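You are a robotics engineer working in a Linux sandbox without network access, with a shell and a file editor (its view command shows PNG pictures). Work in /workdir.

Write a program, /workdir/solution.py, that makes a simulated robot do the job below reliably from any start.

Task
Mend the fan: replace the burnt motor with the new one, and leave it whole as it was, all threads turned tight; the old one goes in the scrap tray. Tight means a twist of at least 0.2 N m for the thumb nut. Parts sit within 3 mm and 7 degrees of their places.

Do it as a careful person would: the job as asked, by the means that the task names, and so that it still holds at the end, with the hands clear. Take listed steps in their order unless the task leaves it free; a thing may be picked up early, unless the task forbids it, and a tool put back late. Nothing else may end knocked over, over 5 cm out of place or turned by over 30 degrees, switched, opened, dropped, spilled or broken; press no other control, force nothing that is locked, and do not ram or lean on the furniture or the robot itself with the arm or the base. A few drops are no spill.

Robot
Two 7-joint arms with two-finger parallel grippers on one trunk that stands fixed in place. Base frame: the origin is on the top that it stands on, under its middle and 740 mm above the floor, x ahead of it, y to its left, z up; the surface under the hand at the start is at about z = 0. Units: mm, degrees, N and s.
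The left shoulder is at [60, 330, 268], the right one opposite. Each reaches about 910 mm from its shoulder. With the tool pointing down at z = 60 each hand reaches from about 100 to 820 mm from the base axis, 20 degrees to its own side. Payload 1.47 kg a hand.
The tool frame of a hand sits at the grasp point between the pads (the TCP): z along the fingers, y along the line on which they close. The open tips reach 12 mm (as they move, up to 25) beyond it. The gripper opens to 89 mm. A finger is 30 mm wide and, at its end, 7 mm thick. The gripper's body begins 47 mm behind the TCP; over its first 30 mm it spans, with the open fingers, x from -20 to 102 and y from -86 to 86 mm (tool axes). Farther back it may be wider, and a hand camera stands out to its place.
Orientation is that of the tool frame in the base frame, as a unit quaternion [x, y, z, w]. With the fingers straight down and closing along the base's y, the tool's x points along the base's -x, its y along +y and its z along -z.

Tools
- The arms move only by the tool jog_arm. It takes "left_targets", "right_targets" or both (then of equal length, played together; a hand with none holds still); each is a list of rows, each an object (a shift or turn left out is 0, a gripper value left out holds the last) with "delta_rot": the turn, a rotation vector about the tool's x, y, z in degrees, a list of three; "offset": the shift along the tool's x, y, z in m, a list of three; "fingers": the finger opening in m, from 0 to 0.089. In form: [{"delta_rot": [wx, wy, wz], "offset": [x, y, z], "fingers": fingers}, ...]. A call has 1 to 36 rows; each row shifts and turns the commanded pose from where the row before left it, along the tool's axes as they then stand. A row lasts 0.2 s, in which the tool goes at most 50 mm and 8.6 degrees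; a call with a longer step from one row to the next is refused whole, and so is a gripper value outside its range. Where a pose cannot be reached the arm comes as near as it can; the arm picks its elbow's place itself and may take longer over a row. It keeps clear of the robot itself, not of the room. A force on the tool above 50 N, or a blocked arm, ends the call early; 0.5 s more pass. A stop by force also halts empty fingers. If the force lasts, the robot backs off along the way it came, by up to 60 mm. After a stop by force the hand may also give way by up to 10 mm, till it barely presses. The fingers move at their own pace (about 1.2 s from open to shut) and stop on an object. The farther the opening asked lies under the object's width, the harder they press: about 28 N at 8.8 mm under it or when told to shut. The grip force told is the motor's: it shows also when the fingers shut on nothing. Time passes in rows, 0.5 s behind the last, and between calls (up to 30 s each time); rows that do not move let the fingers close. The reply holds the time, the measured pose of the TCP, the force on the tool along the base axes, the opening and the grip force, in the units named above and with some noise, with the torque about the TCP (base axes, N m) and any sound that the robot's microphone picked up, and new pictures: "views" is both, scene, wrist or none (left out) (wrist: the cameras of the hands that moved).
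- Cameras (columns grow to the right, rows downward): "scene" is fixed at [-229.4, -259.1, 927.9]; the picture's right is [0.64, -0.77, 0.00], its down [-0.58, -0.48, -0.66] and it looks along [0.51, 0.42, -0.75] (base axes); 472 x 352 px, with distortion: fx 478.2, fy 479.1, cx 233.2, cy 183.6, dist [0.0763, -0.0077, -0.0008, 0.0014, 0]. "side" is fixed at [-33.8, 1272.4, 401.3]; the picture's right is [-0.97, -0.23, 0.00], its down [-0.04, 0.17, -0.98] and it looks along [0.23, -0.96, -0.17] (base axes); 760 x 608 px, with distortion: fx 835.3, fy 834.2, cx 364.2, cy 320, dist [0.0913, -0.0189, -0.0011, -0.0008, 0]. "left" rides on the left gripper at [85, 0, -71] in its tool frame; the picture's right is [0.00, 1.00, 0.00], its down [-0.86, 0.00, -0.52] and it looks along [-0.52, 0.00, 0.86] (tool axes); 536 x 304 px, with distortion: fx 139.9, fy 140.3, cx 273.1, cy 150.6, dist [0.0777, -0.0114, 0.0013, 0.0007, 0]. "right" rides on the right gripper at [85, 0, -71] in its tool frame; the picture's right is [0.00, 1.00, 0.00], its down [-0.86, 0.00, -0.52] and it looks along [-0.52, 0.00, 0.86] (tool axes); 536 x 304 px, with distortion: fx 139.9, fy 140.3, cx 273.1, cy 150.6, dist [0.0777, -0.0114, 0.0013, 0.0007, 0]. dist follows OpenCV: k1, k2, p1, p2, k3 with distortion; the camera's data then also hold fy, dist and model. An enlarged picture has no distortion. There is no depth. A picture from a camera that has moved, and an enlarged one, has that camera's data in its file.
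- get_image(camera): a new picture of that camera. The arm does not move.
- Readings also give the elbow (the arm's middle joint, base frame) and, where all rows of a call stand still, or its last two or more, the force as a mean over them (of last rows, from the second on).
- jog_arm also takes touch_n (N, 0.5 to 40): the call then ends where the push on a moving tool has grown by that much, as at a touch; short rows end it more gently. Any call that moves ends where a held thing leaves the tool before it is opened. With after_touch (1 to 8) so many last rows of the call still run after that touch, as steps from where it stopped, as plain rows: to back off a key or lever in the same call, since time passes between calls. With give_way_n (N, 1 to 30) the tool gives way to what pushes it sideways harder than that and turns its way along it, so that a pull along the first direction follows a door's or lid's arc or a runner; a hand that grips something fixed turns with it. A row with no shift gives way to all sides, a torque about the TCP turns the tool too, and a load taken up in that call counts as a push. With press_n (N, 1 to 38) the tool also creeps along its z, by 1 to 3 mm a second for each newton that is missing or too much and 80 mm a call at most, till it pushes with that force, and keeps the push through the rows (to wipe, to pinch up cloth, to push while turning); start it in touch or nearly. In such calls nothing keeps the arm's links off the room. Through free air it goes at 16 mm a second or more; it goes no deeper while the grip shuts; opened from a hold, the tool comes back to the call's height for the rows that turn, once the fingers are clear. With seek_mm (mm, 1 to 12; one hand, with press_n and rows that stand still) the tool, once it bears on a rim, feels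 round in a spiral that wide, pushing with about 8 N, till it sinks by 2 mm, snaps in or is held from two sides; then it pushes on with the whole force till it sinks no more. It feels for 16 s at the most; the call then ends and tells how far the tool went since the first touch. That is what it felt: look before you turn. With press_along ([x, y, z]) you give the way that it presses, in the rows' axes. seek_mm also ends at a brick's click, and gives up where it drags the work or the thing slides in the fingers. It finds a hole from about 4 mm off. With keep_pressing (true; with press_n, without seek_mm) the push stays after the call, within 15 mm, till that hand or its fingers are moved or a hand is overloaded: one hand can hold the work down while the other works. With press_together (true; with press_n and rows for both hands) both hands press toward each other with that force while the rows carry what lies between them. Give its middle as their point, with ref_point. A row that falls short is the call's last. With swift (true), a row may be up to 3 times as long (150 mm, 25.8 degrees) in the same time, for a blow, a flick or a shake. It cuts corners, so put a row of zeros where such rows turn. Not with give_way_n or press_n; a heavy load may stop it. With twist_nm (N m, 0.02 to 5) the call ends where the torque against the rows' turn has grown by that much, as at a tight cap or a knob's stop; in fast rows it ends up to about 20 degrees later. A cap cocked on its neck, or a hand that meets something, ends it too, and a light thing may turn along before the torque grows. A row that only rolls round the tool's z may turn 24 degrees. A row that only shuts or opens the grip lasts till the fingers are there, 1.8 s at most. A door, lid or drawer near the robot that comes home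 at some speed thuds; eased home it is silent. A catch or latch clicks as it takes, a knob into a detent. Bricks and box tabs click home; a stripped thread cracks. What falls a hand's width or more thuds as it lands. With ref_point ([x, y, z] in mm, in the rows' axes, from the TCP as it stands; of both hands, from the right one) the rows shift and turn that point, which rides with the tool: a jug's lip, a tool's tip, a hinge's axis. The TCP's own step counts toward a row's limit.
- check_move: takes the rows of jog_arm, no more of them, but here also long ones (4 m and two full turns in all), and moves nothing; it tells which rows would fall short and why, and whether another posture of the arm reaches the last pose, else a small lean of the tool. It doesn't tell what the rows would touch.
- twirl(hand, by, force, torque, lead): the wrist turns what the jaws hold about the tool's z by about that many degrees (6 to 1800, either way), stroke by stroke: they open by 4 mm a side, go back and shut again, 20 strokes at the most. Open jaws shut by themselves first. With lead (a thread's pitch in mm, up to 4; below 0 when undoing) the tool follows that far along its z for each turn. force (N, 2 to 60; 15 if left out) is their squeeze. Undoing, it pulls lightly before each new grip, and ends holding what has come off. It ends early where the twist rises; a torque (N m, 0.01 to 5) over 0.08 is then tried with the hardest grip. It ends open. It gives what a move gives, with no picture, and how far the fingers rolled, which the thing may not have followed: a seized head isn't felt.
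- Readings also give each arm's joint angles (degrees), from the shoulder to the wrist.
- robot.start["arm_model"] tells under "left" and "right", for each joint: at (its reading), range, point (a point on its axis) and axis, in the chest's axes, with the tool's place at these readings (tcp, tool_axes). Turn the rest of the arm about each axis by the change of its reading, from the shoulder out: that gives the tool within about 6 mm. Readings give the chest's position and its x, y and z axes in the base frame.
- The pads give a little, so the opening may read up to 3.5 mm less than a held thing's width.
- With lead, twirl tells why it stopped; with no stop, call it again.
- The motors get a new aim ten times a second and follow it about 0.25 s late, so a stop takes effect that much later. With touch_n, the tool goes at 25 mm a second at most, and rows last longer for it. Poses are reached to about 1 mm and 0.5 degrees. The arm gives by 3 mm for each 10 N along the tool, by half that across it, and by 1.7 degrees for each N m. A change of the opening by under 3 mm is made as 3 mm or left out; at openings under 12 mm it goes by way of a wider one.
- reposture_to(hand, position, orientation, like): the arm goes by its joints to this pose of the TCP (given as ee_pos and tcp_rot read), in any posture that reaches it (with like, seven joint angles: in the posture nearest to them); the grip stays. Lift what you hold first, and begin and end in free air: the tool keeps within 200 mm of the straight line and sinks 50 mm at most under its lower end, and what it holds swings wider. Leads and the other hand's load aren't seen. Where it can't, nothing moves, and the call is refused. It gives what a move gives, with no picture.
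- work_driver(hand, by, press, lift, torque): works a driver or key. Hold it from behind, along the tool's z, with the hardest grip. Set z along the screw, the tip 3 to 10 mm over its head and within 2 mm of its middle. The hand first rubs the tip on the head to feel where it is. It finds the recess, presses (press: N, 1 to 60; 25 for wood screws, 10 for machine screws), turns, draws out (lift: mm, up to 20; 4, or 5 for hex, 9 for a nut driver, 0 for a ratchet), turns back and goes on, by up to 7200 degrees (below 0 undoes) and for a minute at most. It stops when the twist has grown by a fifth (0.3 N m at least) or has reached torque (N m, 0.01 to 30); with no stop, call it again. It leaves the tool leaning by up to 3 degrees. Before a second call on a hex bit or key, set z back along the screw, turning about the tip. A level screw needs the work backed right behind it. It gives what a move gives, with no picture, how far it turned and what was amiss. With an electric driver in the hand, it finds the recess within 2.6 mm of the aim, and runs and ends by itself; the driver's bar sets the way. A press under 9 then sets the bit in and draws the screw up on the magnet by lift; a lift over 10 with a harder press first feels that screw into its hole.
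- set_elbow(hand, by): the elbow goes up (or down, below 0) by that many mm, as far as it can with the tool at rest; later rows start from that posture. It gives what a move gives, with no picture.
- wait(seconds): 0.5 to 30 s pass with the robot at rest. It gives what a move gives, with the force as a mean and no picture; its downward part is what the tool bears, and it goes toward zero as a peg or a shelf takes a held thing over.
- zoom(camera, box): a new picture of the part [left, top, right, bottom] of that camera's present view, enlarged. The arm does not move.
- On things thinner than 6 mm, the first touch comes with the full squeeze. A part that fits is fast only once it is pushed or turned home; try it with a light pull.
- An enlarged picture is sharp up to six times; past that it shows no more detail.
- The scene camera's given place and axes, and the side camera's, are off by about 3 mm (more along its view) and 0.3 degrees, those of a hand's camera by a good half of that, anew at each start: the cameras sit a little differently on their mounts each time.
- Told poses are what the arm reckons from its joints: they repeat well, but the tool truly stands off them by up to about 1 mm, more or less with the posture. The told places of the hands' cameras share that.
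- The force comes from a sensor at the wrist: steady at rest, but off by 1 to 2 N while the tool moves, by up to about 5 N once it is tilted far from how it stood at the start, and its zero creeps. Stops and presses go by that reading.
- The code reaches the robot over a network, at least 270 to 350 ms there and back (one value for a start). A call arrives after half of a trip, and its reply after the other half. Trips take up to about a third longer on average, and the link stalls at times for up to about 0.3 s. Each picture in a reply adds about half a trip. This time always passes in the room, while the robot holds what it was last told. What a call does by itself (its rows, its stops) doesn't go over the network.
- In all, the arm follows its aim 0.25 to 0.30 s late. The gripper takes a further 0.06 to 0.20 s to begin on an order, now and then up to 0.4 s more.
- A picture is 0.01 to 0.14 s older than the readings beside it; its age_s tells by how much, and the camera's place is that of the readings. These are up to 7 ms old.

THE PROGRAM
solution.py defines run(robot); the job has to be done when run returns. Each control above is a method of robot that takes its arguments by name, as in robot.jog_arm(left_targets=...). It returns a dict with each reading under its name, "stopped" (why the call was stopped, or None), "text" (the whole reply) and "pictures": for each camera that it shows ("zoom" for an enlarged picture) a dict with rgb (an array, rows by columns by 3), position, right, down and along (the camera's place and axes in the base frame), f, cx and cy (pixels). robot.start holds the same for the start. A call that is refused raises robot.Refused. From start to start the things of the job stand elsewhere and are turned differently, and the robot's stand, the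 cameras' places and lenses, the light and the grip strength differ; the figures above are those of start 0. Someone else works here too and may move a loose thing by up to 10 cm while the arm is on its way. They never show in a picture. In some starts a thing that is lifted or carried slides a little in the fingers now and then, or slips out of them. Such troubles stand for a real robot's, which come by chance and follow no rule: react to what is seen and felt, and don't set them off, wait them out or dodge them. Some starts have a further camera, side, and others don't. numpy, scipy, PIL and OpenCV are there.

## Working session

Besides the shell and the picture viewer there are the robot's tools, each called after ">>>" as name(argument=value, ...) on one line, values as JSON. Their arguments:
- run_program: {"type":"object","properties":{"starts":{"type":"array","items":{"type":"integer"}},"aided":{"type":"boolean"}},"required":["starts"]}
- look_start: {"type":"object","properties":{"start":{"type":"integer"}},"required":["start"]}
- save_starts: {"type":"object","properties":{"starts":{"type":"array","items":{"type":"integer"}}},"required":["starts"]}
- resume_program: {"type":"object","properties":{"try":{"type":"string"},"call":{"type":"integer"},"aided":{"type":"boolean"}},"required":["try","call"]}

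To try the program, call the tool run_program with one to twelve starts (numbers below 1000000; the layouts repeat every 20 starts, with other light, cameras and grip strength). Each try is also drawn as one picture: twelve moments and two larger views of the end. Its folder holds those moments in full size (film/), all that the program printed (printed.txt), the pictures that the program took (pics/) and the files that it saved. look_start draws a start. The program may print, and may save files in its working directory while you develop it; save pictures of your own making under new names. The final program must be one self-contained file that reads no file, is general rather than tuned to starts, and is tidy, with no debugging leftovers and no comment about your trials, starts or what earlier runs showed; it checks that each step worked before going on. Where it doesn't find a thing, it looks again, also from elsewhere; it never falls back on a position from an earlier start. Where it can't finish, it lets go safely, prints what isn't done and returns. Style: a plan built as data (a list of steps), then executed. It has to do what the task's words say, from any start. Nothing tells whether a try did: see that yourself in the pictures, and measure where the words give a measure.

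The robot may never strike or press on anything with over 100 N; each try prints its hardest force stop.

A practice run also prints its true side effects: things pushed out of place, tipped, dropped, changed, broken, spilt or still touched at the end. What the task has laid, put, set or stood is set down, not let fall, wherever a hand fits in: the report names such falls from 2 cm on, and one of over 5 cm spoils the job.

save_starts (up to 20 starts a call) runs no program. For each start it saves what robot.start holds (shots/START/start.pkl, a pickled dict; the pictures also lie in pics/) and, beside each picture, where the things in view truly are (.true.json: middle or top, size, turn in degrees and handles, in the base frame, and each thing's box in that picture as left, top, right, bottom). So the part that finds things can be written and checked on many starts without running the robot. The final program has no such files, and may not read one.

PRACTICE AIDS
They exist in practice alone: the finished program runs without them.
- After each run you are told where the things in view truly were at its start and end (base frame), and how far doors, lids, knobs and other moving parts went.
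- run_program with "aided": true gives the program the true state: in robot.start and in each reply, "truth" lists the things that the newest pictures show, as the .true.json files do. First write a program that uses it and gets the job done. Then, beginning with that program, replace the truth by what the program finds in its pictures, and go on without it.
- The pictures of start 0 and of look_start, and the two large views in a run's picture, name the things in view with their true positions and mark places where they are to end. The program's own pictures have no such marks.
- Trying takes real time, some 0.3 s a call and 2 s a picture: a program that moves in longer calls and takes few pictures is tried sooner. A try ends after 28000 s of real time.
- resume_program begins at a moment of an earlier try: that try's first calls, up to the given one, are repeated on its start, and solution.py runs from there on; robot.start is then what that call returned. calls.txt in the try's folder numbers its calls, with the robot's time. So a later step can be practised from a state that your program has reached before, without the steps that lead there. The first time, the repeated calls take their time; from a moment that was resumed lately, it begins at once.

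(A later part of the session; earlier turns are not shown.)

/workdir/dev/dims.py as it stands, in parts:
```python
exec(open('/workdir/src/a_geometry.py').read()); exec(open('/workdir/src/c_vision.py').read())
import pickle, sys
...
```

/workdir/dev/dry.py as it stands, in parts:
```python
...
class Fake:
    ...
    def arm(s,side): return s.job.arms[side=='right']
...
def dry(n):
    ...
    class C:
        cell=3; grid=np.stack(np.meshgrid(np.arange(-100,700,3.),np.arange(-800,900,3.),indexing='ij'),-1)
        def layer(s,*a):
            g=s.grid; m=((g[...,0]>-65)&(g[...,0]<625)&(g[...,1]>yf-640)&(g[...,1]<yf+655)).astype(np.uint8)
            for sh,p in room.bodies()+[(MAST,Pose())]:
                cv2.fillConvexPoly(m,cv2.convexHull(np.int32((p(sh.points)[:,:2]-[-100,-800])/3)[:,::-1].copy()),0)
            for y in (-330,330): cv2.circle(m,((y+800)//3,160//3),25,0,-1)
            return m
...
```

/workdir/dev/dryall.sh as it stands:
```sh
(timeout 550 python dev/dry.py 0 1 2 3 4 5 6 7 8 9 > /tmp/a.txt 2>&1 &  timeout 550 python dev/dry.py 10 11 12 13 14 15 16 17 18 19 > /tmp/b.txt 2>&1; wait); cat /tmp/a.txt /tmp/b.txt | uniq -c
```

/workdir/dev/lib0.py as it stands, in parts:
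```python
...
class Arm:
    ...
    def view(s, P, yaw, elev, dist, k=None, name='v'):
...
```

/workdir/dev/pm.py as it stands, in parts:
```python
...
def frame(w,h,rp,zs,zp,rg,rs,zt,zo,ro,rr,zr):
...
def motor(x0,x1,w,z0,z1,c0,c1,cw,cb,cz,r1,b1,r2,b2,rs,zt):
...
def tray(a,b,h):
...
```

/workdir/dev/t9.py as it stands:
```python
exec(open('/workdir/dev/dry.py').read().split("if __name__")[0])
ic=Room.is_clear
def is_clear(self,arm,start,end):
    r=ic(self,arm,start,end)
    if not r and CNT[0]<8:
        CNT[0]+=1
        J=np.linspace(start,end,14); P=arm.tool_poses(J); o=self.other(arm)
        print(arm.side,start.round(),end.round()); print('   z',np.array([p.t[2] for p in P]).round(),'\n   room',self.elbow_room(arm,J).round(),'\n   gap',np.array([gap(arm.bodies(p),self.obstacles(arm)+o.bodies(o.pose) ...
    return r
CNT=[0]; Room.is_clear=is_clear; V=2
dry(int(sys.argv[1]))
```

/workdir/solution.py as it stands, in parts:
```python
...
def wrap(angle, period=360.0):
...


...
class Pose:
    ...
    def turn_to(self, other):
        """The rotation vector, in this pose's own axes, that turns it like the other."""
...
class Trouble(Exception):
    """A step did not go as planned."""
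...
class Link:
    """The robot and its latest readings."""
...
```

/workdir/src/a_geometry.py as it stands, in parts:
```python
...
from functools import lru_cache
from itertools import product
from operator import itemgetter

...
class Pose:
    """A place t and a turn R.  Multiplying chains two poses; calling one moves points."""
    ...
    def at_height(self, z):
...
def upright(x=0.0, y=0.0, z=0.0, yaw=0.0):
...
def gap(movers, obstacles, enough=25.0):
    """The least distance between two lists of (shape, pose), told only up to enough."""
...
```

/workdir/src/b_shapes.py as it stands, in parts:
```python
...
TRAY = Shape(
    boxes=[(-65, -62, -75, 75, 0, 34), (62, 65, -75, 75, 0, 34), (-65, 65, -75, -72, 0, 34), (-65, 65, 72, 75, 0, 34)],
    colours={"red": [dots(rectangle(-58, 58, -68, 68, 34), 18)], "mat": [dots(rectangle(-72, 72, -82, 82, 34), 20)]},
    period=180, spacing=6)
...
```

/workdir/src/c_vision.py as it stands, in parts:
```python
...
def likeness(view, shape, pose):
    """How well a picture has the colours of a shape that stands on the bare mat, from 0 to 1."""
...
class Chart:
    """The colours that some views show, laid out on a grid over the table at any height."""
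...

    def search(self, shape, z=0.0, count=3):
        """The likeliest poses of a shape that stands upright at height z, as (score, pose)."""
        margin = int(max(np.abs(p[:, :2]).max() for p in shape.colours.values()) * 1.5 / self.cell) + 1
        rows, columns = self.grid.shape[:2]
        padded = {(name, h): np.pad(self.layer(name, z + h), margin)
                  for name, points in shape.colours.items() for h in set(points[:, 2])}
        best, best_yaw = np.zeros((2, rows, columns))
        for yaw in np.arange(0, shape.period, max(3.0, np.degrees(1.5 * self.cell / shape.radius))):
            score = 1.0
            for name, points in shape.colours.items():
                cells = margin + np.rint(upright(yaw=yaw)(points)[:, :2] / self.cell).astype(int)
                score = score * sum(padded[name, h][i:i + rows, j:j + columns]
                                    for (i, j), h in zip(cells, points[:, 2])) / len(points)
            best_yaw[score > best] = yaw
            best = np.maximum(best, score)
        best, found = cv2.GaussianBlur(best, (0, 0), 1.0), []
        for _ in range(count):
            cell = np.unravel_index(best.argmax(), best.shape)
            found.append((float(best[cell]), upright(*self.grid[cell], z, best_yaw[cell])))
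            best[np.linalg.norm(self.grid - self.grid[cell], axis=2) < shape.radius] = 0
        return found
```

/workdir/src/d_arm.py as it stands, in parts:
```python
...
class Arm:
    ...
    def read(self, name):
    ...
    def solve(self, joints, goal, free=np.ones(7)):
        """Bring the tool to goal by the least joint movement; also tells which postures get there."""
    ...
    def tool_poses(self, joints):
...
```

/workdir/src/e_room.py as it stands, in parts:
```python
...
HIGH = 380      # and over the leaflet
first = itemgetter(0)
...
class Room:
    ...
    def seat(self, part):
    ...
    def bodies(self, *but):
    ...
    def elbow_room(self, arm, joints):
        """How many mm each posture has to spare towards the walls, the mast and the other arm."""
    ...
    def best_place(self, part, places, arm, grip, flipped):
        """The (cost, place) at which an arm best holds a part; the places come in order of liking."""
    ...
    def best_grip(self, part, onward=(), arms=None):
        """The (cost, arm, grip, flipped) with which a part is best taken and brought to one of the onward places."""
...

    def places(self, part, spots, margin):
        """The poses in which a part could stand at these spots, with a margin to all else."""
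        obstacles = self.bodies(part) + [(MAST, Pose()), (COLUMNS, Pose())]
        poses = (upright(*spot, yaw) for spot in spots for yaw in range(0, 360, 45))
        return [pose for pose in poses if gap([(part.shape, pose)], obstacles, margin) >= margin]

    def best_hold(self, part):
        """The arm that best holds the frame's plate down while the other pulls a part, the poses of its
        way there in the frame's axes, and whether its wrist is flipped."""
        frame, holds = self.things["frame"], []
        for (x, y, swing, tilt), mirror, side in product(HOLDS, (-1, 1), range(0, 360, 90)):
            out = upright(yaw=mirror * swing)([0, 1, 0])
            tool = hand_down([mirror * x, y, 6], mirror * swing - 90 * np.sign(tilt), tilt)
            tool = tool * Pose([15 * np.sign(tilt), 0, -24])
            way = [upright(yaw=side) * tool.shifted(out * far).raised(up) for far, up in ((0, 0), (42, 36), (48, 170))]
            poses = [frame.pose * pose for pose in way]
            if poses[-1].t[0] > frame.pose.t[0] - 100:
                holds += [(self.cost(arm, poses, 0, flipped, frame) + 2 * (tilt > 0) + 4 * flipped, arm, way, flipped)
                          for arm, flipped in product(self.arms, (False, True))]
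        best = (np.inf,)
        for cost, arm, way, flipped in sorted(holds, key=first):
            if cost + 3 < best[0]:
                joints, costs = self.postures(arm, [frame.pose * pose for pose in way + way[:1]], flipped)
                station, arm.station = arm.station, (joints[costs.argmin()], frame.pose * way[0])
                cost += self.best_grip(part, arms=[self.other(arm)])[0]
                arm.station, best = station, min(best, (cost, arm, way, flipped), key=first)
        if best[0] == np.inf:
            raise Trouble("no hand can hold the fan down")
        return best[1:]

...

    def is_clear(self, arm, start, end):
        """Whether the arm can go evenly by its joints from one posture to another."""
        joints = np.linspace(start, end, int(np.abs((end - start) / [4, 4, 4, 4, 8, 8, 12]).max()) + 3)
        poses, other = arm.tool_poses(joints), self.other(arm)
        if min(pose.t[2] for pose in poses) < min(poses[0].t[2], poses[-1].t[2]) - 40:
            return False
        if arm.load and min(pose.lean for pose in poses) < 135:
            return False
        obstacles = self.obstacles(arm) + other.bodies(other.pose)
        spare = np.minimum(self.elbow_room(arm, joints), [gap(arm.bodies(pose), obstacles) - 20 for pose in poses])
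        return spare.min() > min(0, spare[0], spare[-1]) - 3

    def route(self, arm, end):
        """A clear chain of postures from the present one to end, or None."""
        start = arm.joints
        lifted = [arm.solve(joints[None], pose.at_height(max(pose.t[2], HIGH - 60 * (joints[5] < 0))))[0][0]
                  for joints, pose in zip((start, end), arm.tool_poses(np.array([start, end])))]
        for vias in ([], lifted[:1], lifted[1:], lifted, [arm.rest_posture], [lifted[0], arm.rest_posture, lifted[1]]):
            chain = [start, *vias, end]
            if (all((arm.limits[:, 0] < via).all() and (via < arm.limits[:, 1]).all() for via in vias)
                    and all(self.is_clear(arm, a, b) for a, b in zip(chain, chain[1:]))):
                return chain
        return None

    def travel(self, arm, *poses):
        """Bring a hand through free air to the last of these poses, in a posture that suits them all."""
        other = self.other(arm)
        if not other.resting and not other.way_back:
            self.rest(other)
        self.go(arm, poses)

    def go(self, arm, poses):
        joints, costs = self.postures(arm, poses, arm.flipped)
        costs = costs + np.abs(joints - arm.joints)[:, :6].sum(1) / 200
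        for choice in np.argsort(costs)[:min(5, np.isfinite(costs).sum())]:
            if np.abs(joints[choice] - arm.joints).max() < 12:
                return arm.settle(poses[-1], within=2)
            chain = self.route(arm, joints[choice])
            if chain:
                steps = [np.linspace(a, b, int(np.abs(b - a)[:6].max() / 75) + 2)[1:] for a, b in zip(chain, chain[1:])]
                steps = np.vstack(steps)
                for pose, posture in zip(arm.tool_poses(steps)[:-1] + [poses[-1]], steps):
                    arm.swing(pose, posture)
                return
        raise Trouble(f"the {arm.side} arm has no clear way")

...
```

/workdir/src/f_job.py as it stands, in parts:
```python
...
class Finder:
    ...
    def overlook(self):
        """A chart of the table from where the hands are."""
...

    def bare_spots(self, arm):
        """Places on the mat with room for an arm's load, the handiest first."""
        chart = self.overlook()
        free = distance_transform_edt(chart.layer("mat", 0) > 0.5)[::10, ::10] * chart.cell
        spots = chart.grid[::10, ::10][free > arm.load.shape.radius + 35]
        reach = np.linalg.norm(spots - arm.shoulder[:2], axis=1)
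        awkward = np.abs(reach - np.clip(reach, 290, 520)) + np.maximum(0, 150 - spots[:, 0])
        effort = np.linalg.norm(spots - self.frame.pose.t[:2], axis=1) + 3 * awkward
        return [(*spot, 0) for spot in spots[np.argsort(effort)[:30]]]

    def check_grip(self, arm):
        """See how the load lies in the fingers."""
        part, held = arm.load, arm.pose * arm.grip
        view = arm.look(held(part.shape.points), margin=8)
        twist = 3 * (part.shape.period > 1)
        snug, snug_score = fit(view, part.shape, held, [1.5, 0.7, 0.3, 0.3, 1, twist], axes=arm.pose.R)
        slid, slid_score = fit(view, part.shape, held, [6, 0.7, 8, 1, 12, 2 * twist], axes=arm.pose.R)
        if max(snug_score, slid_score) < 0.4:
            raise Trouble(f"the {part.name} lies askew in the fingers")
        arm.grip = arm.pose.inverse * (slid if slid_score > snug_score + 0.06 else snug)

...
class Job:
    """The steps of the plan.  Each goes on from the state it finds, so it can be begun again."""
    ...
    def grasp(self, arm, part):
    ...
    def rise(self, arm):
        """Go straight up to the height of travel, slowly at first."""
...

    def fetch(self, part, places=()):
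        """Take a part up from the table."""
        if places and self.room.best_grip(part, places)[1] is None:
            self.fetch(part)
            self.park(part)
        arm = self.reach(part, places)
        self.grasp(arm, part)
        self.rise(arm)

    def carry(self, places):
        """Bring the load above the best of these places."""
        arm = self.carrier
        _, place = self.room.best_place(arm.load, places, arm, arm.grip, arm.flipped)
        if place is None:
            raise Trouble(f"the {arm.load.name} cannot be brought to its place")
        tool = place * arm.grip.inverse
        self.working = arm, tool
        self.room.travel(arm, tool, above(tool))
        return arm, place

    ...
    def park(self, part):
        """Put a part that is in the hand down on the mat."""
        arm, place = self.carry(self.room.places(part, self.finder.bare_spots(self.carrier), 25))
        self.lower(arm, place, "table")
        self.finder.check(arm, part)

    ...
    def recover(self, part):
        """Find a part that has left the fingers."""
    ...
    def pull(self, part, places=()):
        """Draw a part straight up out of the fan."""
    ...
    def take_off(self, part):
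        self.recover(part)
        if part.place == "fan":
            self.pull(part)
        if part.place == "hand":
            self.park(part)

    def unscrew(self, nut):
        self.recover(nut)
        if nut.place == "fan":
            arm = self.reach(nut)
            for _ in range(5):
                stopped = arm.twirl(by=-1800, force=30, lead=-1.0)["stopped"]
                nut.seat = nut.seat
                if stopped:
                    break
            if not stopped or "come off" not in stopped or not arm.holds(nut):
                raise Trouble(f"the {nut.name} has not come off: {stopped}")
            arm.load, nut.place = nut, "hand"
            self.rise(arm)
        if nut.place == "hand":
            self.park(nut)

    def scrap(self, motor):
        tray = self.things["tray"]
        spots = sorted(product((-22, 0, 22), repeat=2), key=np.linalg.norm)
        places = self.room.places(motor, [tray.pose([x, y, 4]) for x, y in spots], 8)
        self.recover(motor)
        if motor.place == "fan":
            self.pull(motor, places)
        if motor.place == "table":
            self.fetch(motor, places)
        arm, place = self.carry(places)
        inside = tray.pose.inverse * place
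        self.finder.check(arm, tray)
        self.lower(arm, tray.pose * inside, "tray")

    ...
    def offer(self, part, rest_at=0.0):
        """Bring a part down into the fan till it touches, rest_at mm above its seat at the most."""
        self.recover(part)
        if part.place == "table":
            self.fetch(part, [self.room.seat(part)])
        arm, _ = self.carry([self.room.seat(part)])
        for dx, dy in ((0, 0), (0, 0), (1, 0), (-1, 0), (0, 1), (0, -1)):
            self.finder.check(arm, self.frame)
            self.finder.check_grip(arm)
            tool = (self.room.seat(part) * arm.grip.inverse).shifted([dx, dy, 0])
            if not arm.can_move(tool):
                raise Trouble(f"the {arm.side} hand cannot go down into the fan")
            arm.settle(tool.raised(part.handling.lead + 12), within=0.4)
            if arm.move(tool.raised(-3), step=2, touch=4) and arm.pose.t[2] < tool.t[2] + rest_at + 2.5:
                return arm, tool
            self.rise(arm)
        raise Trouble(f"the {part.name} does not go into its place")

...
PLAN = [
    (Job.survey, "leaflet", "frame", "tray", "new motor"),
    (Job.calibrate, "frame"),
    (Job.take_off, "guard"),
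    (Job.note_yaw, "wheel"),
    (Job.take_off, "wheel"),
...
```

```bash
cd /workdir; python - <<'EOF'
p='src/e_room.py'; s=open(p).read()
a=s.index('    def places(self'); b=s.index('    def best_hold')
s=s[:a]+s[b:]
s=s.replace("+ 2 * (tilt > 0) + 4 * flipped","+ 4 * (tilt > 0) + 20 * flipped")
a=s.index('    def is_clear'); b=s.index('    def travel')
s=s[:a]+'''    def is_clear(self, arm, start, end):
        """Whether the arm can go evenly by its joints from one posture to another."""
        joints = np.linspace(start, end, int(np.abs((end - start) / [4, 4, 4, 4, 8, 8, 12]).max()) + 3)
        poses, spare, other = arm.tool_poses(joints), self.elbow_room(arm, joints), self.other(arm)
        if (spare.min() < min(0, spare[0], spare[-1]) - 3
                or min(pose.t[2] for pose in poses) < min(poses[0].t[2], poses[-1].t[2]) - 40
                or arm.load and min(pose.lean for pose in poses) < 135):
            return False
        obstacles = self.obstacles(arm) + other.bodies(other.pose)
        least = min(gap(arm.bodies(pose), obstacles, 20) for pose in (poses[0], poses[-1])) - 3
        return all(gap(arm.bodies(pose), obstacles) > least for pose in poses)

    def route(self, arm, end):
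        """A clear chain of postures from the present one to end: direct, lifted, or by some detour."""
        start = arm.joints
        lifted = [arm.solve(joints[None], pose.at_height(max(pose.t[2], HIGH - 60 * (joints[5] < 0))))[0][0]
                  for joints, pose in zip((start, end), arm.tool_poses(np.array([start, end])))]
        detours = np.random.default_rng(0).normal(size=(300, 7)) * [40, 25, 20, 20, 25, 10, 0]
        detours = np.mean(lifted, 0) + detours * np.linspace(0.3, 1.5, 300)[:, None]
        for vias in ([], lifted[:1], lifted[1:], lifted, *([lifted[0], via, lifted[1]] for via in detours)):
            chain = [start, *vias, end]
            legs = sorted(zip(chain, chain[1:]), key=lambda leg: -np.abs(leg[1] - leg[0]).max())
            if (all((arm.limits[:, 0] + 5 < via).all() and (via < arm.limits[:, 1] - 5).all() for via in vias)
                    and all(self.is_clear(arm, *leg) for leg in legs)):
                return chain
        return None

'''+s[b:]
open(p,'w').write(s)
p='src/f_job.py'; s=open(p).read()
a=s.index('    def bare_spots'); b=s.index('    def check_grip')
s=s[:a]+'''    def bare_places(self, arm):
        """Poses in which an arm's load would stand free on the mat, the handiest first."""
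        chart, shape = self.overlook(), arm.load.shape
        free = distance_transform_edt(chart.layer("mat", 0) > 0.5) * chart.cell
        spots = chart.grid[::7, ::7][free[::7, ::7] > 45]
        reach = np.linalg.norm(spots - arm.shoulder[:2], axis=1)
        awkward = np.abs(reach - np.clip(reach, 290, 520)) + np.maximum(0, 150 - spots[:, 0])
        spots = spots[np.argsort(np.linalg.norm(spots - self.frame.pose.t[:2], axis=1) + 3 * awkward)]
        places = (upright(*spot, 0, yaw) for spot in spots for yaw in range(0, 360, 45))
        return list(islice((place for place in places if chart.lookup(free, place(shape.points[::3])).min() > 33), 400))

'''+s[b:]
s=s.replace("self.carry(self.room.places(part, self.finder.bare_spots(self.carrier), 25))","self.carry(self.finder.bare_places(self.carrier))")
s=s.replace('''        places = self.room.places(motor, [tray.pose([x, y, 4]) for x, y in spots], 8)
''','''        places = [upright(x, y, 4, yaw) for x, y in spots for yaw in range(0, 360, 45)]
        places = [tray.pose * place for place in places if gap([(motor.shape, place)], [(TRAY, Pose())]) > 8]
''')
open(p,'w').write(s)
p='src/a_geometry.py'; s=open(p).read()
s=s.replace("from itertools import product\n","from itertools import islice, product\n")
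open(p,'w').write(s)
p='src/c_vision.py'; s=open(p).read()
s=s.replace('''    def search(self, shape''','''    def lookup(self, layer, points):
        cells = np.clip(np.rint((points[:, :2] - self.low) / self.cell).astype(int), 0, np.array(layer.shape) - 1)
        return layer[tuple(cells.T)]

    def search(self, shape''')
open(p,'w').write(s)
p='dev/dry.py'; s=open(p).read()
s=s.replace("        cell=3; grid","        lookup=Chart.lookup; low=np.array([-100,-800]); cell=3; grid")
open(p,'w').write(s)
EOF
bash dev/dryall.sh
```

```text
      1 0 yf=110 motor=[317. 295.] sim=1165 cpu=12 hold:r(-30,-82,120,55) guar:l(320,460) whee:r(194,-65) burn:r firs:r(320,103) seco:r(320,40) brid:r(341,-107) grom:r(320,166) burn:r(240,-250) new:r grom:r brid:r firs:r seco:r whee:r guar:l []
      1 Beginning a step again: the right arm has no clear way
      5 Beginning a step again: the new motor cannot be brought to its place
      1 1 yf=160 motor=[193. 294.] sim=661 cpu=39 hold:r(-30,-82,120,55) guar:l(320,460) whee:r(173,-23) burn:r firs:r(362,-170) seco:r(425,-170) brid:r(383,-275) grom:r(47,166) burn:r(240,-200) FAIL put_in ['new motor'] the new motor cannot be brought to its place []
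      2 Beginning a step again: the left arm has no clear way
      1 2 yf=10 motor=[ 31. 150.] sim=1285 cpu=119 hold:r(-30,-82,120,55) guar:l(362,376) whee:l(173,-170) burn:l firs:l(236,145) seco:l(68,-128) brid:l(320,523) grom:l(278,-212) burn:l(240,-350) new:r grom:l brid:l firs:r seco:l whee:l guar:l []
      1 3 yf=-40 motor=[230.  91.] sim=1181 cpu=11 hold:r(-30,-82,120,55) guar:l(320,208) whee:l(173,-212) burn:l firs:l(320,-44) seco:l(320,-107) brid:l(488,208) grom:l(320,19) burn:r(240,-400) new:r grom:r brid:l firs:l seco:l whee:l guar:r []
      1 4 yf=110 motor=[351. 250.] sim=1168 cpu=11 hold:r(76,39,-15,38) guar:l(341,418) whee:r(194,-65) burn:r firs:r(320,103) seco:r(320,40) brid:r(362,-149) grom:r(299,-23) burn:r(240,-250) new:r grom:r brid:r firs:r seco:r whee:r guar:l []
      1 5 yf=160 motor=[181. 423.] sim=1186 cpu=12 hold:r(-30,-82,120,55) guar:l(362,376) whee:r(173,-23) burn:r firs:r(278,19) seco:r(278,-44) brid:r(383,-275) grom:r(47,166) burn:r(240,-200) new:r grom:r brid:r firs:r seco:r whee:r guar:l []
      1 6 yf=-40 motor=[162. 147.] sim=1172 cpu=10 hold:r(71,-36,-0,38) guar:l(341,229) whee:l(173,-212) burn:l firs:l(320,-44) seco:l(320,19) brid:l(320,-170) grom:l(257,103) burn:r(240,-400) new:r grom:r brid:l firs:l seco:l whee:l guar:l []
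      1 7 yf=60 motor=[270. 228.] sim=1176 cpu=12 hold:r(-30,-82,120,55) guar:l(362,355) whee:l(173,-128) burn:l firs:l(320,40) seco:r(320,-23) brid:r(320,-170) grom:r(341,-86) burn:r(240,-300) new:r grom:r brid:r firs:r seco:r whee:l guar:l []
      1 8 yf=10 motor=[221. 222.] sim=1192 cpu=12 hold:r(-30,-82,120,55) guar:l(362,355) whee:l(173,-170) burn:l firs:l(320,-44) seco:l(299,-107) brid:l(320,-212) grom:l(68,-128) burn:r(240,-350) new:r grom:l brid:l firs:l seco:l whee:l guar:l []
      1 9 yf=60 motor=[314.  80.] sim=1194 cpu=11 hold:r(-30,-82,120,55) guar:l(341,397) whee:l(173,-128) burn:l firs:l(320,-2) seco:r(299,-65) brid:r(173,208) grom:r(362,-44) burn:l(240,-300) new:l grom:l brid:r firs:r seco:r whee:l guar:l []
      1 10 yf=60 motor=[265. 364.] sim=1260 cpu=13 hold:r(-30,-82,120,55) guar:l(404,397) whee:l(173,-128) burn:l firs:l(320,-23) seco:r(278,-86) brid:r(173,208) grom:r(320,-128) burn:r(240,-300) new:l grom:l brid:r firs:l seco:r whee:l guar:l []
      1 11 yf=60 motor=[196. 291.] sim=1238 cpu=13 hold:r(-30,-82,120,55) guar:l(362,376) whee:l(173,-128) burn:l firs:l(278,-86) seco:r(152,208) brid:r(404,-275) grom:r(299,-149) burn:r(240,-300) new:r grom:l brid:r firs:l seco:r whee:l guar:l []
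      1 12 yf=60 motor=[324. 298.] sim=1188 cpu=13 hold:r(-30,-82,120,55) guar:l(404,397) whee:l(173,-128) burn:l firs:l(320,61) seco:r(320,-2) brid:r(173,208) grom:r(320,124) burn:r(240,-300) new:r grom:r brid:r firs:r seco:r whee:l guar:l []
      1 13 yf=60 motor=[220. 370.] sim=1176 cpu=12 hold:r(-30,-82,120,55) guar:l(362,418) whee:l(173,-128) burn:l firs:l(320,61) seco:r(320,124) brid:r(173,208) grom:r(278,-86) burn:r(240,-300) new:r grom:r brid:r firs:r seco:r whee:l guar:l []
      1 14 yf=-140 motor=[ 67. 151.] sim=1194 cpu=13 hold:l(-30,82,-120,55) guar:r(215,61) whee:l(341,208) burn:l firs:l(446,187) seco:l(194,-275) brid:l(383,313) grom:l(47,-149) burn:r(240,-500) new:r grom:l brid:l firs:l seco:l whee:l guar:l []
      1 15 yf=60 motor=[232. 200.] sim=1217 cpu=13 hold:r(-30,-82,120,55) guar:l(362,292) whee:l(173,-128) burn:l firs:l(320,61) seco:r(320,-2) brid:r(404,-359) grom:r(320,124) burn:l(240,-300) new:l grom:r brid:r firs:r seco:r whee:l guar:l []
      1 16 yf=110 motor=[286. 280.] sim=1168 cpu=12 hold:r(76,-39,15,38) guar:l(341,418) whee:r(194,-65) burn:r firs:r(320,103) seco:r(320,40) brid:r(341,-65) grom:r(278,-128) burn:r(240,-250) new:r grom:r brid:r firs:r seco:r whee:r guar:l []
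      1 17 yf=10 motor=[206. 237.] sim=1194 cpu=12 hold:r(-30,-82,120,55) guar:l(341,250) whee:l(173,-170) burn:l firs:l(278,-128) seco:l(467,208) brid:l(341,397) grom:l(278,-191) burn:r(240,-350) new:r grom:l brid:l firs:l seco:l whee:l guar:l []
      1 18 yf=10 motor=[ 50. 224.] sim=1176 cpu=14 hold:r(-30,-82,120,55) guar:l(320,229) whee:l(173,-170) burn:l firs:l(320,19) seco:l(320,-44) brid:l(299,-170) grom:l(467,250) burn:r(240,-350) new:r grom:l brid:l firs:l seco:l whee:l guar:r []
      1 19 yf=-40 motor=[130. 155.] sim=1282 cpu=13 hold:l(36,71,90,38) guar:r(425,-338) whee:r(404,-506) burn:r firs:l(152,-191) seco:l(236,103) brid:l(362,313) grom:l(215,-191) burn:l(240,-400) new:r grom:l brid:l firs:l seco:r whee:r guar:r []
```

```bash
cd /workdir; sed -i 's/+ np.maximum(0, 150 - spots\[:, 0\])/+ 2 * np.maximum(0, 150 - spots[:, 0])/' src/f_job.py; python - <<'EOF'
s=open('/workdir/dev/t9.py').read()
s=s.replace("if not r and CNT[0]<8:","if not r and CNT[0]<6 and self.things['burnt motor'].place=='tray':")
open('/workdir/dev/t9.py','w').write(s)
EOF
python dev/t9.py 1 | sed -n '/scrap/,$p' | head -50;  python dev/t9.py 2 | sed -n '/scrap/,$p' | head -50
```

```text
   scrap ['burnt motor'] ['burn:r(240,-200)'] 1.0
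right [ 11. -30.  12. 146.  13.  82.  17.] [ 39.  29.  45.  99. -26.  42.   9.]
   z [205. 205. 204. 203. 201. 199. 197. 194. 193. 192. 192. 195. 199. 205.] 
   room [ 61.  65.  69.  73.  77.  82.  87.  93. 100. 107. 115. 110.  74.  39.] 
   gap [25. 25. 14.  0.  0.  7. 14. 23. 25. 25. 25. 25. 25. 10.]
     swing right [ 261. -200.  380.] [ 10. -30.   9. 118.  11. 111.  20.]
     swing right [193. 300. 205.] [ 39.  29.  45.  99. -26.  42.   9.]
right [ 39.  29.  46.  99. -26.  42.   9.] [ -9. -18.  19. 143. -15.  44.  65.]
   z [205. 202. 200. 199. 198. 198. 199. 200. 201. 203. 204. 205. 205. 205.] 
   room [ 39.  83. 122. 114. 107. 101.  81.  58.  40.  29.  24.  25.  32.  44.] 
   gap [16. 25. 25. 25. 10.  0.  0.  0.  0.  0.  0. 25. 25. 25.]
right [ 40.  25.  51.  75. -21.  69.   4.] [ -9. -18.  19. 143. -15.  44.  65.]
   z [380. 364. 349. 333. 318. 304. 290. 277. 265. 253. 241. 229. 217. 205.] 
   room [ 41.  80. 115. 113. 106. 100.  85.  59.  38.  25.  19.  20.  29.  44.] 
   gap [25. 25. 25. 25. 25. 25.  0.  0.  0.  0.  2. 21. 25. 25.]
right [ 39.  29.  46.  99. -26.  42.   9.] [ -8. -23.  17. 119. -10.  72.  55.]
   z [205. 215. 226. 238. 252. 266. 281. 297. 312. 327. 342. 356. 368. 380.] 
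   room [ 39.  84. 121. 113. 106.  87.  58.  36.  20.  12.  11.  16.  27.  44.] 
   gap [16. 25. 25. 25. 19.  0.  0.  0. 18. 25. 25. 25. 25. 25.]
     swing right [193. 300. 380.] [ 40.  25.  51.  75. -21.  69.   4.]
     swing right [ 471. -300.  380.] [ -8. -23.  17. 119. -10.  72.  55.]
     swing right [ 471. -300.  205.] [ -9. -18.  19. 143. -15.  44.  65.]
     swing right [ 477. -306.  205.] [  3.  -8.   0. 130.  -0.  58.  48.]
right [  3.  -8.   0. 130.  -0.  58.  48.] [ 75.   8.   0. 111.  -0.  61.  75.]
   z [205. 206. 207. 207. 208. 208. 208. 208. 208. 208. 207. 207. 206. 205.] 
   room [ 39.  36.  37.  42.  52.  66.  84.  88.  93.  97. 102. 107. 111.  88.] 
   gap [25. 25. 25. 17.  0.  0.  0.  0.  0.  7. 25. 25. 25. 25.]
right [  3. -11.  -0. 104.  -0.  87.  48.] [ 75.   8.   0. 111.  -0.  61.  75.]
   z [380. 368. 355. 343. 330. 316. 303. 289. 276. 262. 248. 234. 219. 205.] 
   room [ 39.  33.  32.  36.  45.  59.  77.  86.  91.  96. 101. 106. 111.  88.] 
   gap [25. 25. 25. 25. 25. 15.  2.  0. 13. 25. 25. 25. 25. 25.]
     swing right [ 476. -306.  380.] [  3. -11.  -0. 104.  -0.  87.  48.]
     swing right [194. 160. 380.] [75.  7.  0. 83. -0. 90. 75.]
     swing right [194. 160. 205.] [ 75.   8.   0. 111.  -0.  61.  75.]
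   put_in ['new motor'] ['new:r'] 1.1
     swing right [ 488. -191.  380.] [ 18.  -5.   0.  97.  -0.  87. 153.]
     swing right [ 488. -191.  205.] [ 18.  -2.   0. 123.  -0.  59. 153.]
     swing right [ 488. -191.  380.] [ 18.  -5.   0.  97.  -0.  87. 153.]
     swing right [180. 160. 205.] [  76.    8.    0.  111.   -0.   61. -104.]
   put_in ['grommet'] ['grom:r'] 0.7
     swing right [ 383. -275.  380.] [ 10. -28.  -0. 118.  -0.  90. 145.]
     swing right [ 383. -275.  205.] [ 10. -27.  -0. 146.  -0.  60. 145.]
     swing right [ 382. -275.  380.] [ 10. -28.  -0. 118.  -0.  90. 145.]
     swing right [180. 160. 380.] [ 76.   6.   0.  84.  -0.  89. -14.]
     swing right [180. 160. 205.] [ 76.   8.   0. 111.  -0.  61. -14.]
   put_in ['bridge'] ['brid:r'] 0.4
     swing right [ 362. -170.  380.] [ 28. -25.  -0. 116.  -0.  89. 133.]
     swing right [ 362. -170.  205.] [ 28. -24.  -0. 144.  -0.  60. 133.]
     swing right [ 362. -170.  380.] [ 28. -25.  -0. 116.  -0.  89. 133.]
     swing right [180. 106. 205.] [ 75.  -2.   0. 123.  -0.  59. -45.]
   scrap ['burnt motor'] ['burn:l(240,-350)'] 1.6
left [ 92.  31. -24.  87.  25.  47. -31.] [-11. -21. -15. 112.  -5.  88.  22.]
   z [205. 224. 242. 260. 276. 292. 307. 320. 333. 345. 355. 365. 373. 380.] 
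   room [ 73. 130. 130.  72.  26.  -8. -29. -38. -35. -20.   6.  41.  65.  25.] 
   gap [25. 25. 18.  0.  0.  9. 25. 25. 25. 25. 25. 25. 25. 25.]
left [ 89.  31. -26.  58.  22.  75. -25.] [-11. -21. -15. 112.  -5.  88.  22.]
   z [380. 386. 392. 396. 399. 401. 402. 401. 400. 398. 395. 391. 386. 380.] 
   room [  9.  86. 119.  60.  15. -16. -34. -39. -32. -15.  12.  47.  61.  25.] 
   gap [25. 25. 25. 25. 25. 25. 25. 25. 25. 25. 25. 25. 25. 25.]
left [ 92.  31. -24.  87.  25.  47. -31.] [-11. -21. -15. 112.  -5.  88.  22.]
   z [205. 224. 242. 260. 276. 292. 307. 320. 333. 345. 355. 365. 373. 380.] 
   room [ 73. 130. 130.  72.  26.  -8. -29. -38. -35. -20.   6.  41.  65.  25.] 
   gap [25. 25. 18.  0.  0.  9. 25. 25. 25. 25. 25. 25. 25. 25.]
left [ 89.  31. -26.  58.  22.  75. -25.] [-11. -21. -15. 112.  -5.  88.  22.]
   z [380. 386. 392. 396. 399. 401. 402. 401. 400. 398. 395. 391. 386. 380.] 
   room [  9.  86. 119.  60.  15. -16. -34. -39. -32. -15.  12.  47.  61.  25.] 
   gap [25. 25. 25. 25. 25. 25. 25. 25. 25. 25. 25. 25. 25. 25.]
left [ 40.   4. -17.  86.   4.  83.  -2.] [-11. -21. -15. 112.  -5.  88.  22.]
   z [401. 401. 401. 401. 400. 399. 397. 396. 394. 392. 389. 386. 383. 380.] 
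   room [-17. -22. -23. -21. -16.  -8.   2.  15.  31.  48.  67.  66.  45.  25.] 
   gap [25. 25. 25. 25. 25. 25. 25. 25. 25. 25. 25. 25. 25. 25.]
left [ 50.  -0. -28.  81.   8.  75.  -2.] [-11. -21. -15. 112.  -5.  88.  22.]
   z [499. 489. 479. 469. 459. 450. 441. 431. 423. 414. 405. 397. 388. 380.] 
   room [-42. -47. -48. -45. -39. -29. -17.  -1.  17.  37.  59.  63.  43.  25.] 
   gap [25. 25. 25. 25. 25. 25. 25. 25. 25. 25. 25. 25. 25. 25.]
     swing left [ 240. -327.  380.] [ 89.  31. -26.  58.  22.  75. -25.]
     swing left [447. -10. 407.] [ 56.  -0. -19.  91.   9.  79.  -2.]
     swing left [381. 515. 380.] [-11. -21. -15. 112.  -5.  88.  22.]
     swing left [381. 515. 380.] [-11. -21. -15. 112.  -5.  88.  22.]
     swing right [ 398. -480.  380.] [-24. -20.   0. 112.   0.  88.  14.]
     swing right [386. -61. 335.] [-10.  -7.  54. 103.  -8.  89.  24.]
     swing right [ 26. 137. 380.] [  0.   9. 101.  93.  -9.  88.  34.]
     swing right [ 26. 137. 205.] [ 11.  19.  89. 119. -21.  63.  43.]
     swing right [ 25. 136. 380.] [ -2.   7. 102.  93.  -7.  88.  33.]
     swing right [120.  94. 250.] [ 33.  -6.  51. 116.  -3.  74. -39.]
     swing right [194.  10. 205.] [  69.  -19.    0.  140.    0.   59. -112.]
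   put_in ['new motor'] ['new:r'] 0.4
     swing right [173. 145. 205.] [ 77.   5.  -0. 115.   0.  60. -13.]
     swing right [180.  10. 205.] [ 71. -20.   0. 141.   0.  59.  71.]
   put_in ['grommet'] ['grom:r'] 0.6
     swing right [180.   9. 380.] [ 71. -22.   0. 114.   0.  88.  71.]
     swing right [ 395. -186.  380.] [ 23. -21.   0. 113.   0.  88.  42.]
     swing right [ 398. -480.  380.] [-24. -20.   0. 112.   0.  88.  14.]
     swing left [320. 523. 205.] [-37. -28.  -0. 147.   0.  61. -37.]
     swing left [320. 523. 380.] [-37. -29.  -0. 119.   0.  90. -37.]
     swing left [379. 236. 380.] [ 16. -27.   0. 118.   0.  89. -29.]
     swing left [180.  10. 380.] [ 69. -25.   0. 116.   0.  89. -21.]
     swing left [180.  10. 205.] [ 69. -24.  -0. 144.   0.  60. -21.]
   put_in ['bridge'] ['brid:l'] 0.3
     swing left [180.  10. 380.] [ 69. -25.   0. 116.   0.  89. -21.]
```

```bash
cd /workdir; python - <<'EOF'
p='src/e_room.py'; s=open(p).read()
a=s.index('        lifted = [arm.solve('); b=s.index('            chain = [start, *vias, end]')
s=s[:a]+'''        ends = np.array([start, end])
        low = arm.tool_poses(ends)
        high = [pose.at_height(max(pose.t[2], HIGH - 60 * (joints[5] < 0))) for pose, joints in zip(low, ends)]
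        up, down = (arm.solve(joints[None], pose)[0][0] for joints, pose in zip(ends, high))
        halfway = []
        for (a, b), joints in ((low, ends.mean(0)[None]), (high, (up + down)[None] / 2)):
            halfway.append(arm.solve(joints, Pose((a.t + b.t) / 2, arm.tool_poses(joints)[0].R))[0][0])
        detours = np.random.default_rng(0).normal(size=(200, 7)) * [40, 25, 20, 20, 25, 10, 0]
        detours = (up + down) / 2 + detours * np.linspace(0.3, 1.5, 200)[:, None]
        for vias in ([], halfway[:1], [up], [down], [up, down], *([up, via, down] for via in (halfway[1], *detours))):
'''+s[b:]
s=s.replace('''                steps = np.vstack(steps)
''','''                steps = np.vstack(steps)
                steps = steps[np.r_[np.abs(np.diff(steps, axis=0)).max(1) > 2, True]]
''')
open(p,'w').write(s)
p='src/f_job.py'; s=open(p).read()
a=s.index('    def fetch('); b=s.index('    def carry(')
s=s[:a]+'''    def fetch(self, part, places):
        """Get a part into a hand, in a grip that suits one of these places.  Where it stands
        awkwardly for that, it is first put down somewhere else."""
        self.recover(part)
        for _ in range(3):
            if part.place == "table":
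                arm = self.reach(part, places if self.room.best_grip(part, places)[1] else ())
                self.grasp(arm, part)
                self.rise(arm)
            arm = self.carrier
            if self.room.best_place(part, places, arm, arm.grip, arm.flipped)[1]:
                return
            self.park(part)
        raise Trouble(f"no grip suits the {part.name}")

'''+s[b:]
s=s.replace('''            self.pull(motor, places)
        if motor.place == "table":
            self.fetch(motor, places)
''','''            self.pull(motor, places if self.room.best_grip(motor, places)[1] else ())
        self.fetch(motor, places)
''')
s=s.replace('''        self.recover(part)
        if part.place == "table":
            self.fetch(part, [self.room.seat(part)])
''','''        self.fetch(part, [self.room.seat(part)])
''')
s=s.replace('''                nut.seat = nut.seat
''','')
open(p,'w').write(s)
EOF
cat > dev/harness.py <<'EOF'


# ===== development harness (not part of the final program) =====
import pickle as _pk, time as _tm, sys as _sys, os as _os
np.set_printoptions(precision=1, suppress=True, linewidth=220)
cv2.setNumThreads(1)
_log = open("log.txt", "w", buffering=1); _S = dict(n=0, truth={}, job=None, t0=_tm.time(), fits=[], pic=0)
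def _say(*a): print(*a, file=_log)
def _p(p): return f"{p.t} y{p.yaw:.1f}" + (f" l{p.lean:.1f}" if p.lean > .3 else "")
_TN = {"frame": "fan frame", "tray": "scrap tray", "bridge": "motor bridge", "first nut": "thumb nut", "second nut": "thumb nut", "wheel": "fan wheel", "guard": "fan guard"}
def _vs(thing, pose):
    ts = _S["truth"].get(_TN.get(thing.name, thing.name))
    if not ts: return ""
    out = []
    for t in ts:
        off = {"new motor": (-14, 0, 0), "burnt motor": (-14, 0, 0), "fan wheel": (-0.6, 1.2, 0)}.get(t["name"], (0, 0, 0))
        tp = upright(*t["centre"][:2], t["foot_top_z"][0], t["yaw"] + 90) * Pose(off)
        out.append((np.linalg.norm(pose.t - tp.t), f" ERR {pose.t - tp.t} {wrap(pose.yaw - tp.yaw, max(thing.shape.period, 1)):.1f} tilt {t['tilt']}"))
    return min(out)[1]
_call = Link.call
def _logged(self, control, **kw):
    try: r = _call(self, control, **kw)
    except Trouble as e:
        _S["n"] += 1; _say(f"  [{_S['n']}] REFUSED {control} {e}"); raise
    _S["n"] += 1
    if r.get("pictures") and r.get("truth") is not None:
        _S["truth"] = {}
        for t in r["truth"]: _S["truth"].setdefault(t["name"], []).append(t)
    if control in ("zoom", "get_image"):
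        _S["pic"] = _S["n"]; return r
    if control == "check_move":
        if "every row" not in r["text"]: _say(f"  [{_S['n']}] check_move {r['text']}")
        return r
    side = kw.get("hand") or ("left" if "left_targets" in kw else "right")
    g = lambda k: np.array(self.readings[f"{side}_{k}"], float)
    R = Rotation.from_quat(g("tcp_rot")).as_matrix()
    rows = kw.get(side + "_targets", [])
    opts = {k: v for k, v in kw.items() if k not in (side + "_targets", "hand", "position", "orientation", "like")}
    fing = [row["fingers"] for row in rows if "fingers" in row]
    extra = [l for l in r["text"].split("\n") if not l.startswith(("left_", "right_", "chest", "time_s", "head pan", "stopped in row", "stops so far"))]
    _say(f"  [{_S['n']}] t={self.readings['time_s']:.0f} {side[0]} {control[:4]}{len(rows) or ''} {opts or ''}{fing or ''} p={g('ee_pos')} y{np.degrees(np.arctan2(R[1,0],R[0,0])):.0f} l{180-Pose(R=R).lean:.1f} F={g('contact_force')} w={g('grip_width')} g={g('gripper_force')} j={g('joint angles').round().astype(int)} {(r['stopped'] or '')[:100]} {' | '.join(extra)[:160]}")
    return r
Link.call = _logged
_fit = fit
def fit(view, shape, guess, play, others=(), axes=np.eye(3)):
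    pose, score = _fit(view, shape, guess, play, others, axes)
    job = _S["job"]; cands = [t for t in job.things.values() if t.shape is shape]
    thing = min(cands, key=lambda t: np.linalg.norm(t.pose.t - guess.t) if t.pose and t.place != "hand" else 0 if t.place == "hand" and guess.t[2] > 100 else 999)
    who = _sys._getframe(1).f_code.co_name
    _say(f"    fit {who} #{_S['pic']} {thing.name} s={score:.2f} like={likeness(view, shape, pose):.2f} {_p(pose)} d={(pose.t - guess.t) @ axes} {guess.turn_to(pose)}{_vs(thing, pose)}")
    names = {id(v): k for k, v in globals().items() if isinstance(v, Shape)}
    _S["fits"].append(dict(n=_S["pic"], who=who, shape=names[id(shape)], guess=(guess.t, guess.R), pose=(pose.t, pose.R), play=list(play), axes=axes, score=score,
        others=[(names.get(id(s)), p.t, p.R) for s, p in others], camera=(view.camera.t, view.camera.R), fingers=[(s.boxes[1, 1].max(), p.t, p.R) for s, p in view.fingers], truth=_S["truth"]))
    return pose, score
_calibrate = calibrate
def calibrate(*a):
    m, p = _calibrate(*a); _say("    mount", m.round(2).tolist(), _p(p), _vs(_S["job"].frame, p)); return m, p
_search = Chart.search
def _searched(self, shape, *a, **k):
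    r = _search(self, shape, *a, **k); _say("    search", [k for k, v in globals().items() if v is shape], [(round(s, 2), p.t[:2].round().tolist(), round(p.yaw)) for s, p in r]); return r
Chart.search = _searched
_carry_out = Job.carry_out
def _carried(self, step, names):
    _S["job"] = self
    _say(f"== {step.__name__} {names} call {_S['n']} real {_tm.time() - _S['t0']:.0f} cpu {_tm.process_time():.0f}")
    try: return _carry_out(self, step, names)
    finally:
        _pk.dump(_S["fits"], open("fits.pkl", "wb"))
        _pk.dump(dict(things={k: (t.pose and (t.pose.t, t.pose.R), t.seat and (t.seat.t, t.seat.R), t.place, t.tight) for k, t in self.things.items()},
                      mounts=[a.mount for a in self.arms], low=self.room.low, high=self.room.high), open(f"state_{_S['n']:04d}.pkl", "wb"))
_print = print
def print(*a, **k):
    _print(*a, **k)
    if "file" not in k: _print("!!", *a, file=_log)
if globals().get("STEPS"): PLAN = PLAN[:STEPS]
EOF
cat > build.sh <<'EOF'
#!/bin/bash
# usage: build.sh [final | STEPS]
cd /workdir
cat src/[a-f]_*.py > solution.py
if [ "$1" != final ]; then [ -n "$1" ] && echo "STEPS = $1" >> solution.py; cat dev/harness.py >> solution.py; fi
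python -m pyflakes solution.py 2>/dev/null | head; python -c "compile(open('solution.py').read(),'s','exec')"
EOF
chmod +x build.sh; ./build.sh 6; df -h /workdir | tail -1; bash dev/dryall.sh | cut -c1-120
```

```text
/dev/vda        252G  1.7G   80G   3% /
      1 0 yf=110 motor=[317. 295.] sim=1165 cpu=14 hold:r(-30,-82,120,55) guar:l(320,460) whee:r(194,-65) burn:r firs:r(
      1 1 yf=160 motor=[193. 294.] sim=1268 cpu=15 hold:r(-30,-82,120,55) guar:l(320,460) whee:r(173,-23) burn:r firs:r(
      1 Beginning a step again: the left arm has no clear way
      1 2 yf=10 motor=[ 31. 150.] sim=1212 cpu=42 hold:r(-30,-82,120,55) guar:l(362,376) whee:l(173,-170) burn:l firs:l(
      1 3 yf=-40 motor=[230.  91.] sim=1175 cpu=12 hold:r(-30,-82,120,55) guar:l(320,208) whee:l(173,-212) burn:l firs:l
      1 4 yf=110 motor=[351. 250.] sim=1165 cpu=12 hold:r(76,39,-15,38) guar:l(341,418) whee:r(194,-65) burn:r firs:r(32
      1 5 yf=160 motor=[181. 423.] sim=1180 cpu=13 hold:r(-30,-82,120,55) guar:l(362,376) whee:r(173,-23) burn:r firs:r(
      1 6 yf=-40 motor=[162. 147.] sim=1166 cpu=11 hold:r(71,-36,-0,38) guar:l(341,229) whee:l(173,-212) burn:l firs:l(3
      1 7 yf=60 motor=[270. 228.] sim=1170 cpu=13 hold:r(-30,-82,120,55) guar:l(362,355) whee:l(173,-128) burn:l firs:l(
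      1 8 yf=10 motor=[221. 222.] sim=1180 cpu=14 hold:r(-30,-82,120,55) guar:l(362,355) whee:l(173,-170) burn:l firs:l(
      1 9 yf=60 motor=[314.  80.] sim=1194 cpu=12 hold:r(-30,-82,120,55) guar:l(341,397) whee:l(173,-128) burn:l firs:l(
      1 10 yf=60 motor=[265. 364.] sim=1245 cpu=16 hold:r(-30,-82,120,55) guar:l(404,397) whee:l(173,-128) burn:l firs:l
      1 11 yf=60 motor=[196. 291.] sim=1217 cpu=14 hold:r(-30,-82,120,55) guar:l(362,376) whee:l(173,-128) burn:l firs:l
      1 12 yf=60 motor=[324. 298.] sim=1182 cpu=12 hold:r(-30,-82,120,55) guar:l(404,397) whee:l(173,-128) burn:l firs:l
      1 13 yf=60 motor=[220. 370.] sim=1176 cpu=13 hold:r(-30,-82,120,55) guar:l(362,418) whee:l(173,-128) burn:l firs:l
      1 14 yf=-140 motor=[ 67. 151.] sim=1197 cpu=13 hold:l(-30,82,-120,55) guar:r(215,61) whee:l(341,208) burn:l firs:l
      1 15 yf=60 motor=[232. 200.] sim=1211 cpu=12 hold:r(-30,-82,120,55) guar:l(362,292) whee:l(173,-128) burn:l firs:l
      1 16 yf=110 motor=[286. 280.] sim=1165 cpu=12 hold:r(76,-39,15,38) guar:l(341,418) whee:r(194,-65) burn:r firs:r(3
      1 17 yf=10 motor=[206. 237.] sim=1185 cpu=14 hold:r(-30,-82,120,55) guar:l(341,250) whee:l(173,-170) burn:l firs:l
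      1 18 yf=10 motor=[ 50. 224.] sim=1170 cpu=15 hold:r(-30,-82,120,55) guar:l(320,229) whee:l(173,-170) burn:l firs:l
      1 19 yf=-40 motor=[130. 155.] sim=1225 cpu=13 hold:l(36,71,90,38) guar:r(425,-338) whee:r(404,-506) burn:r firs:l(
```

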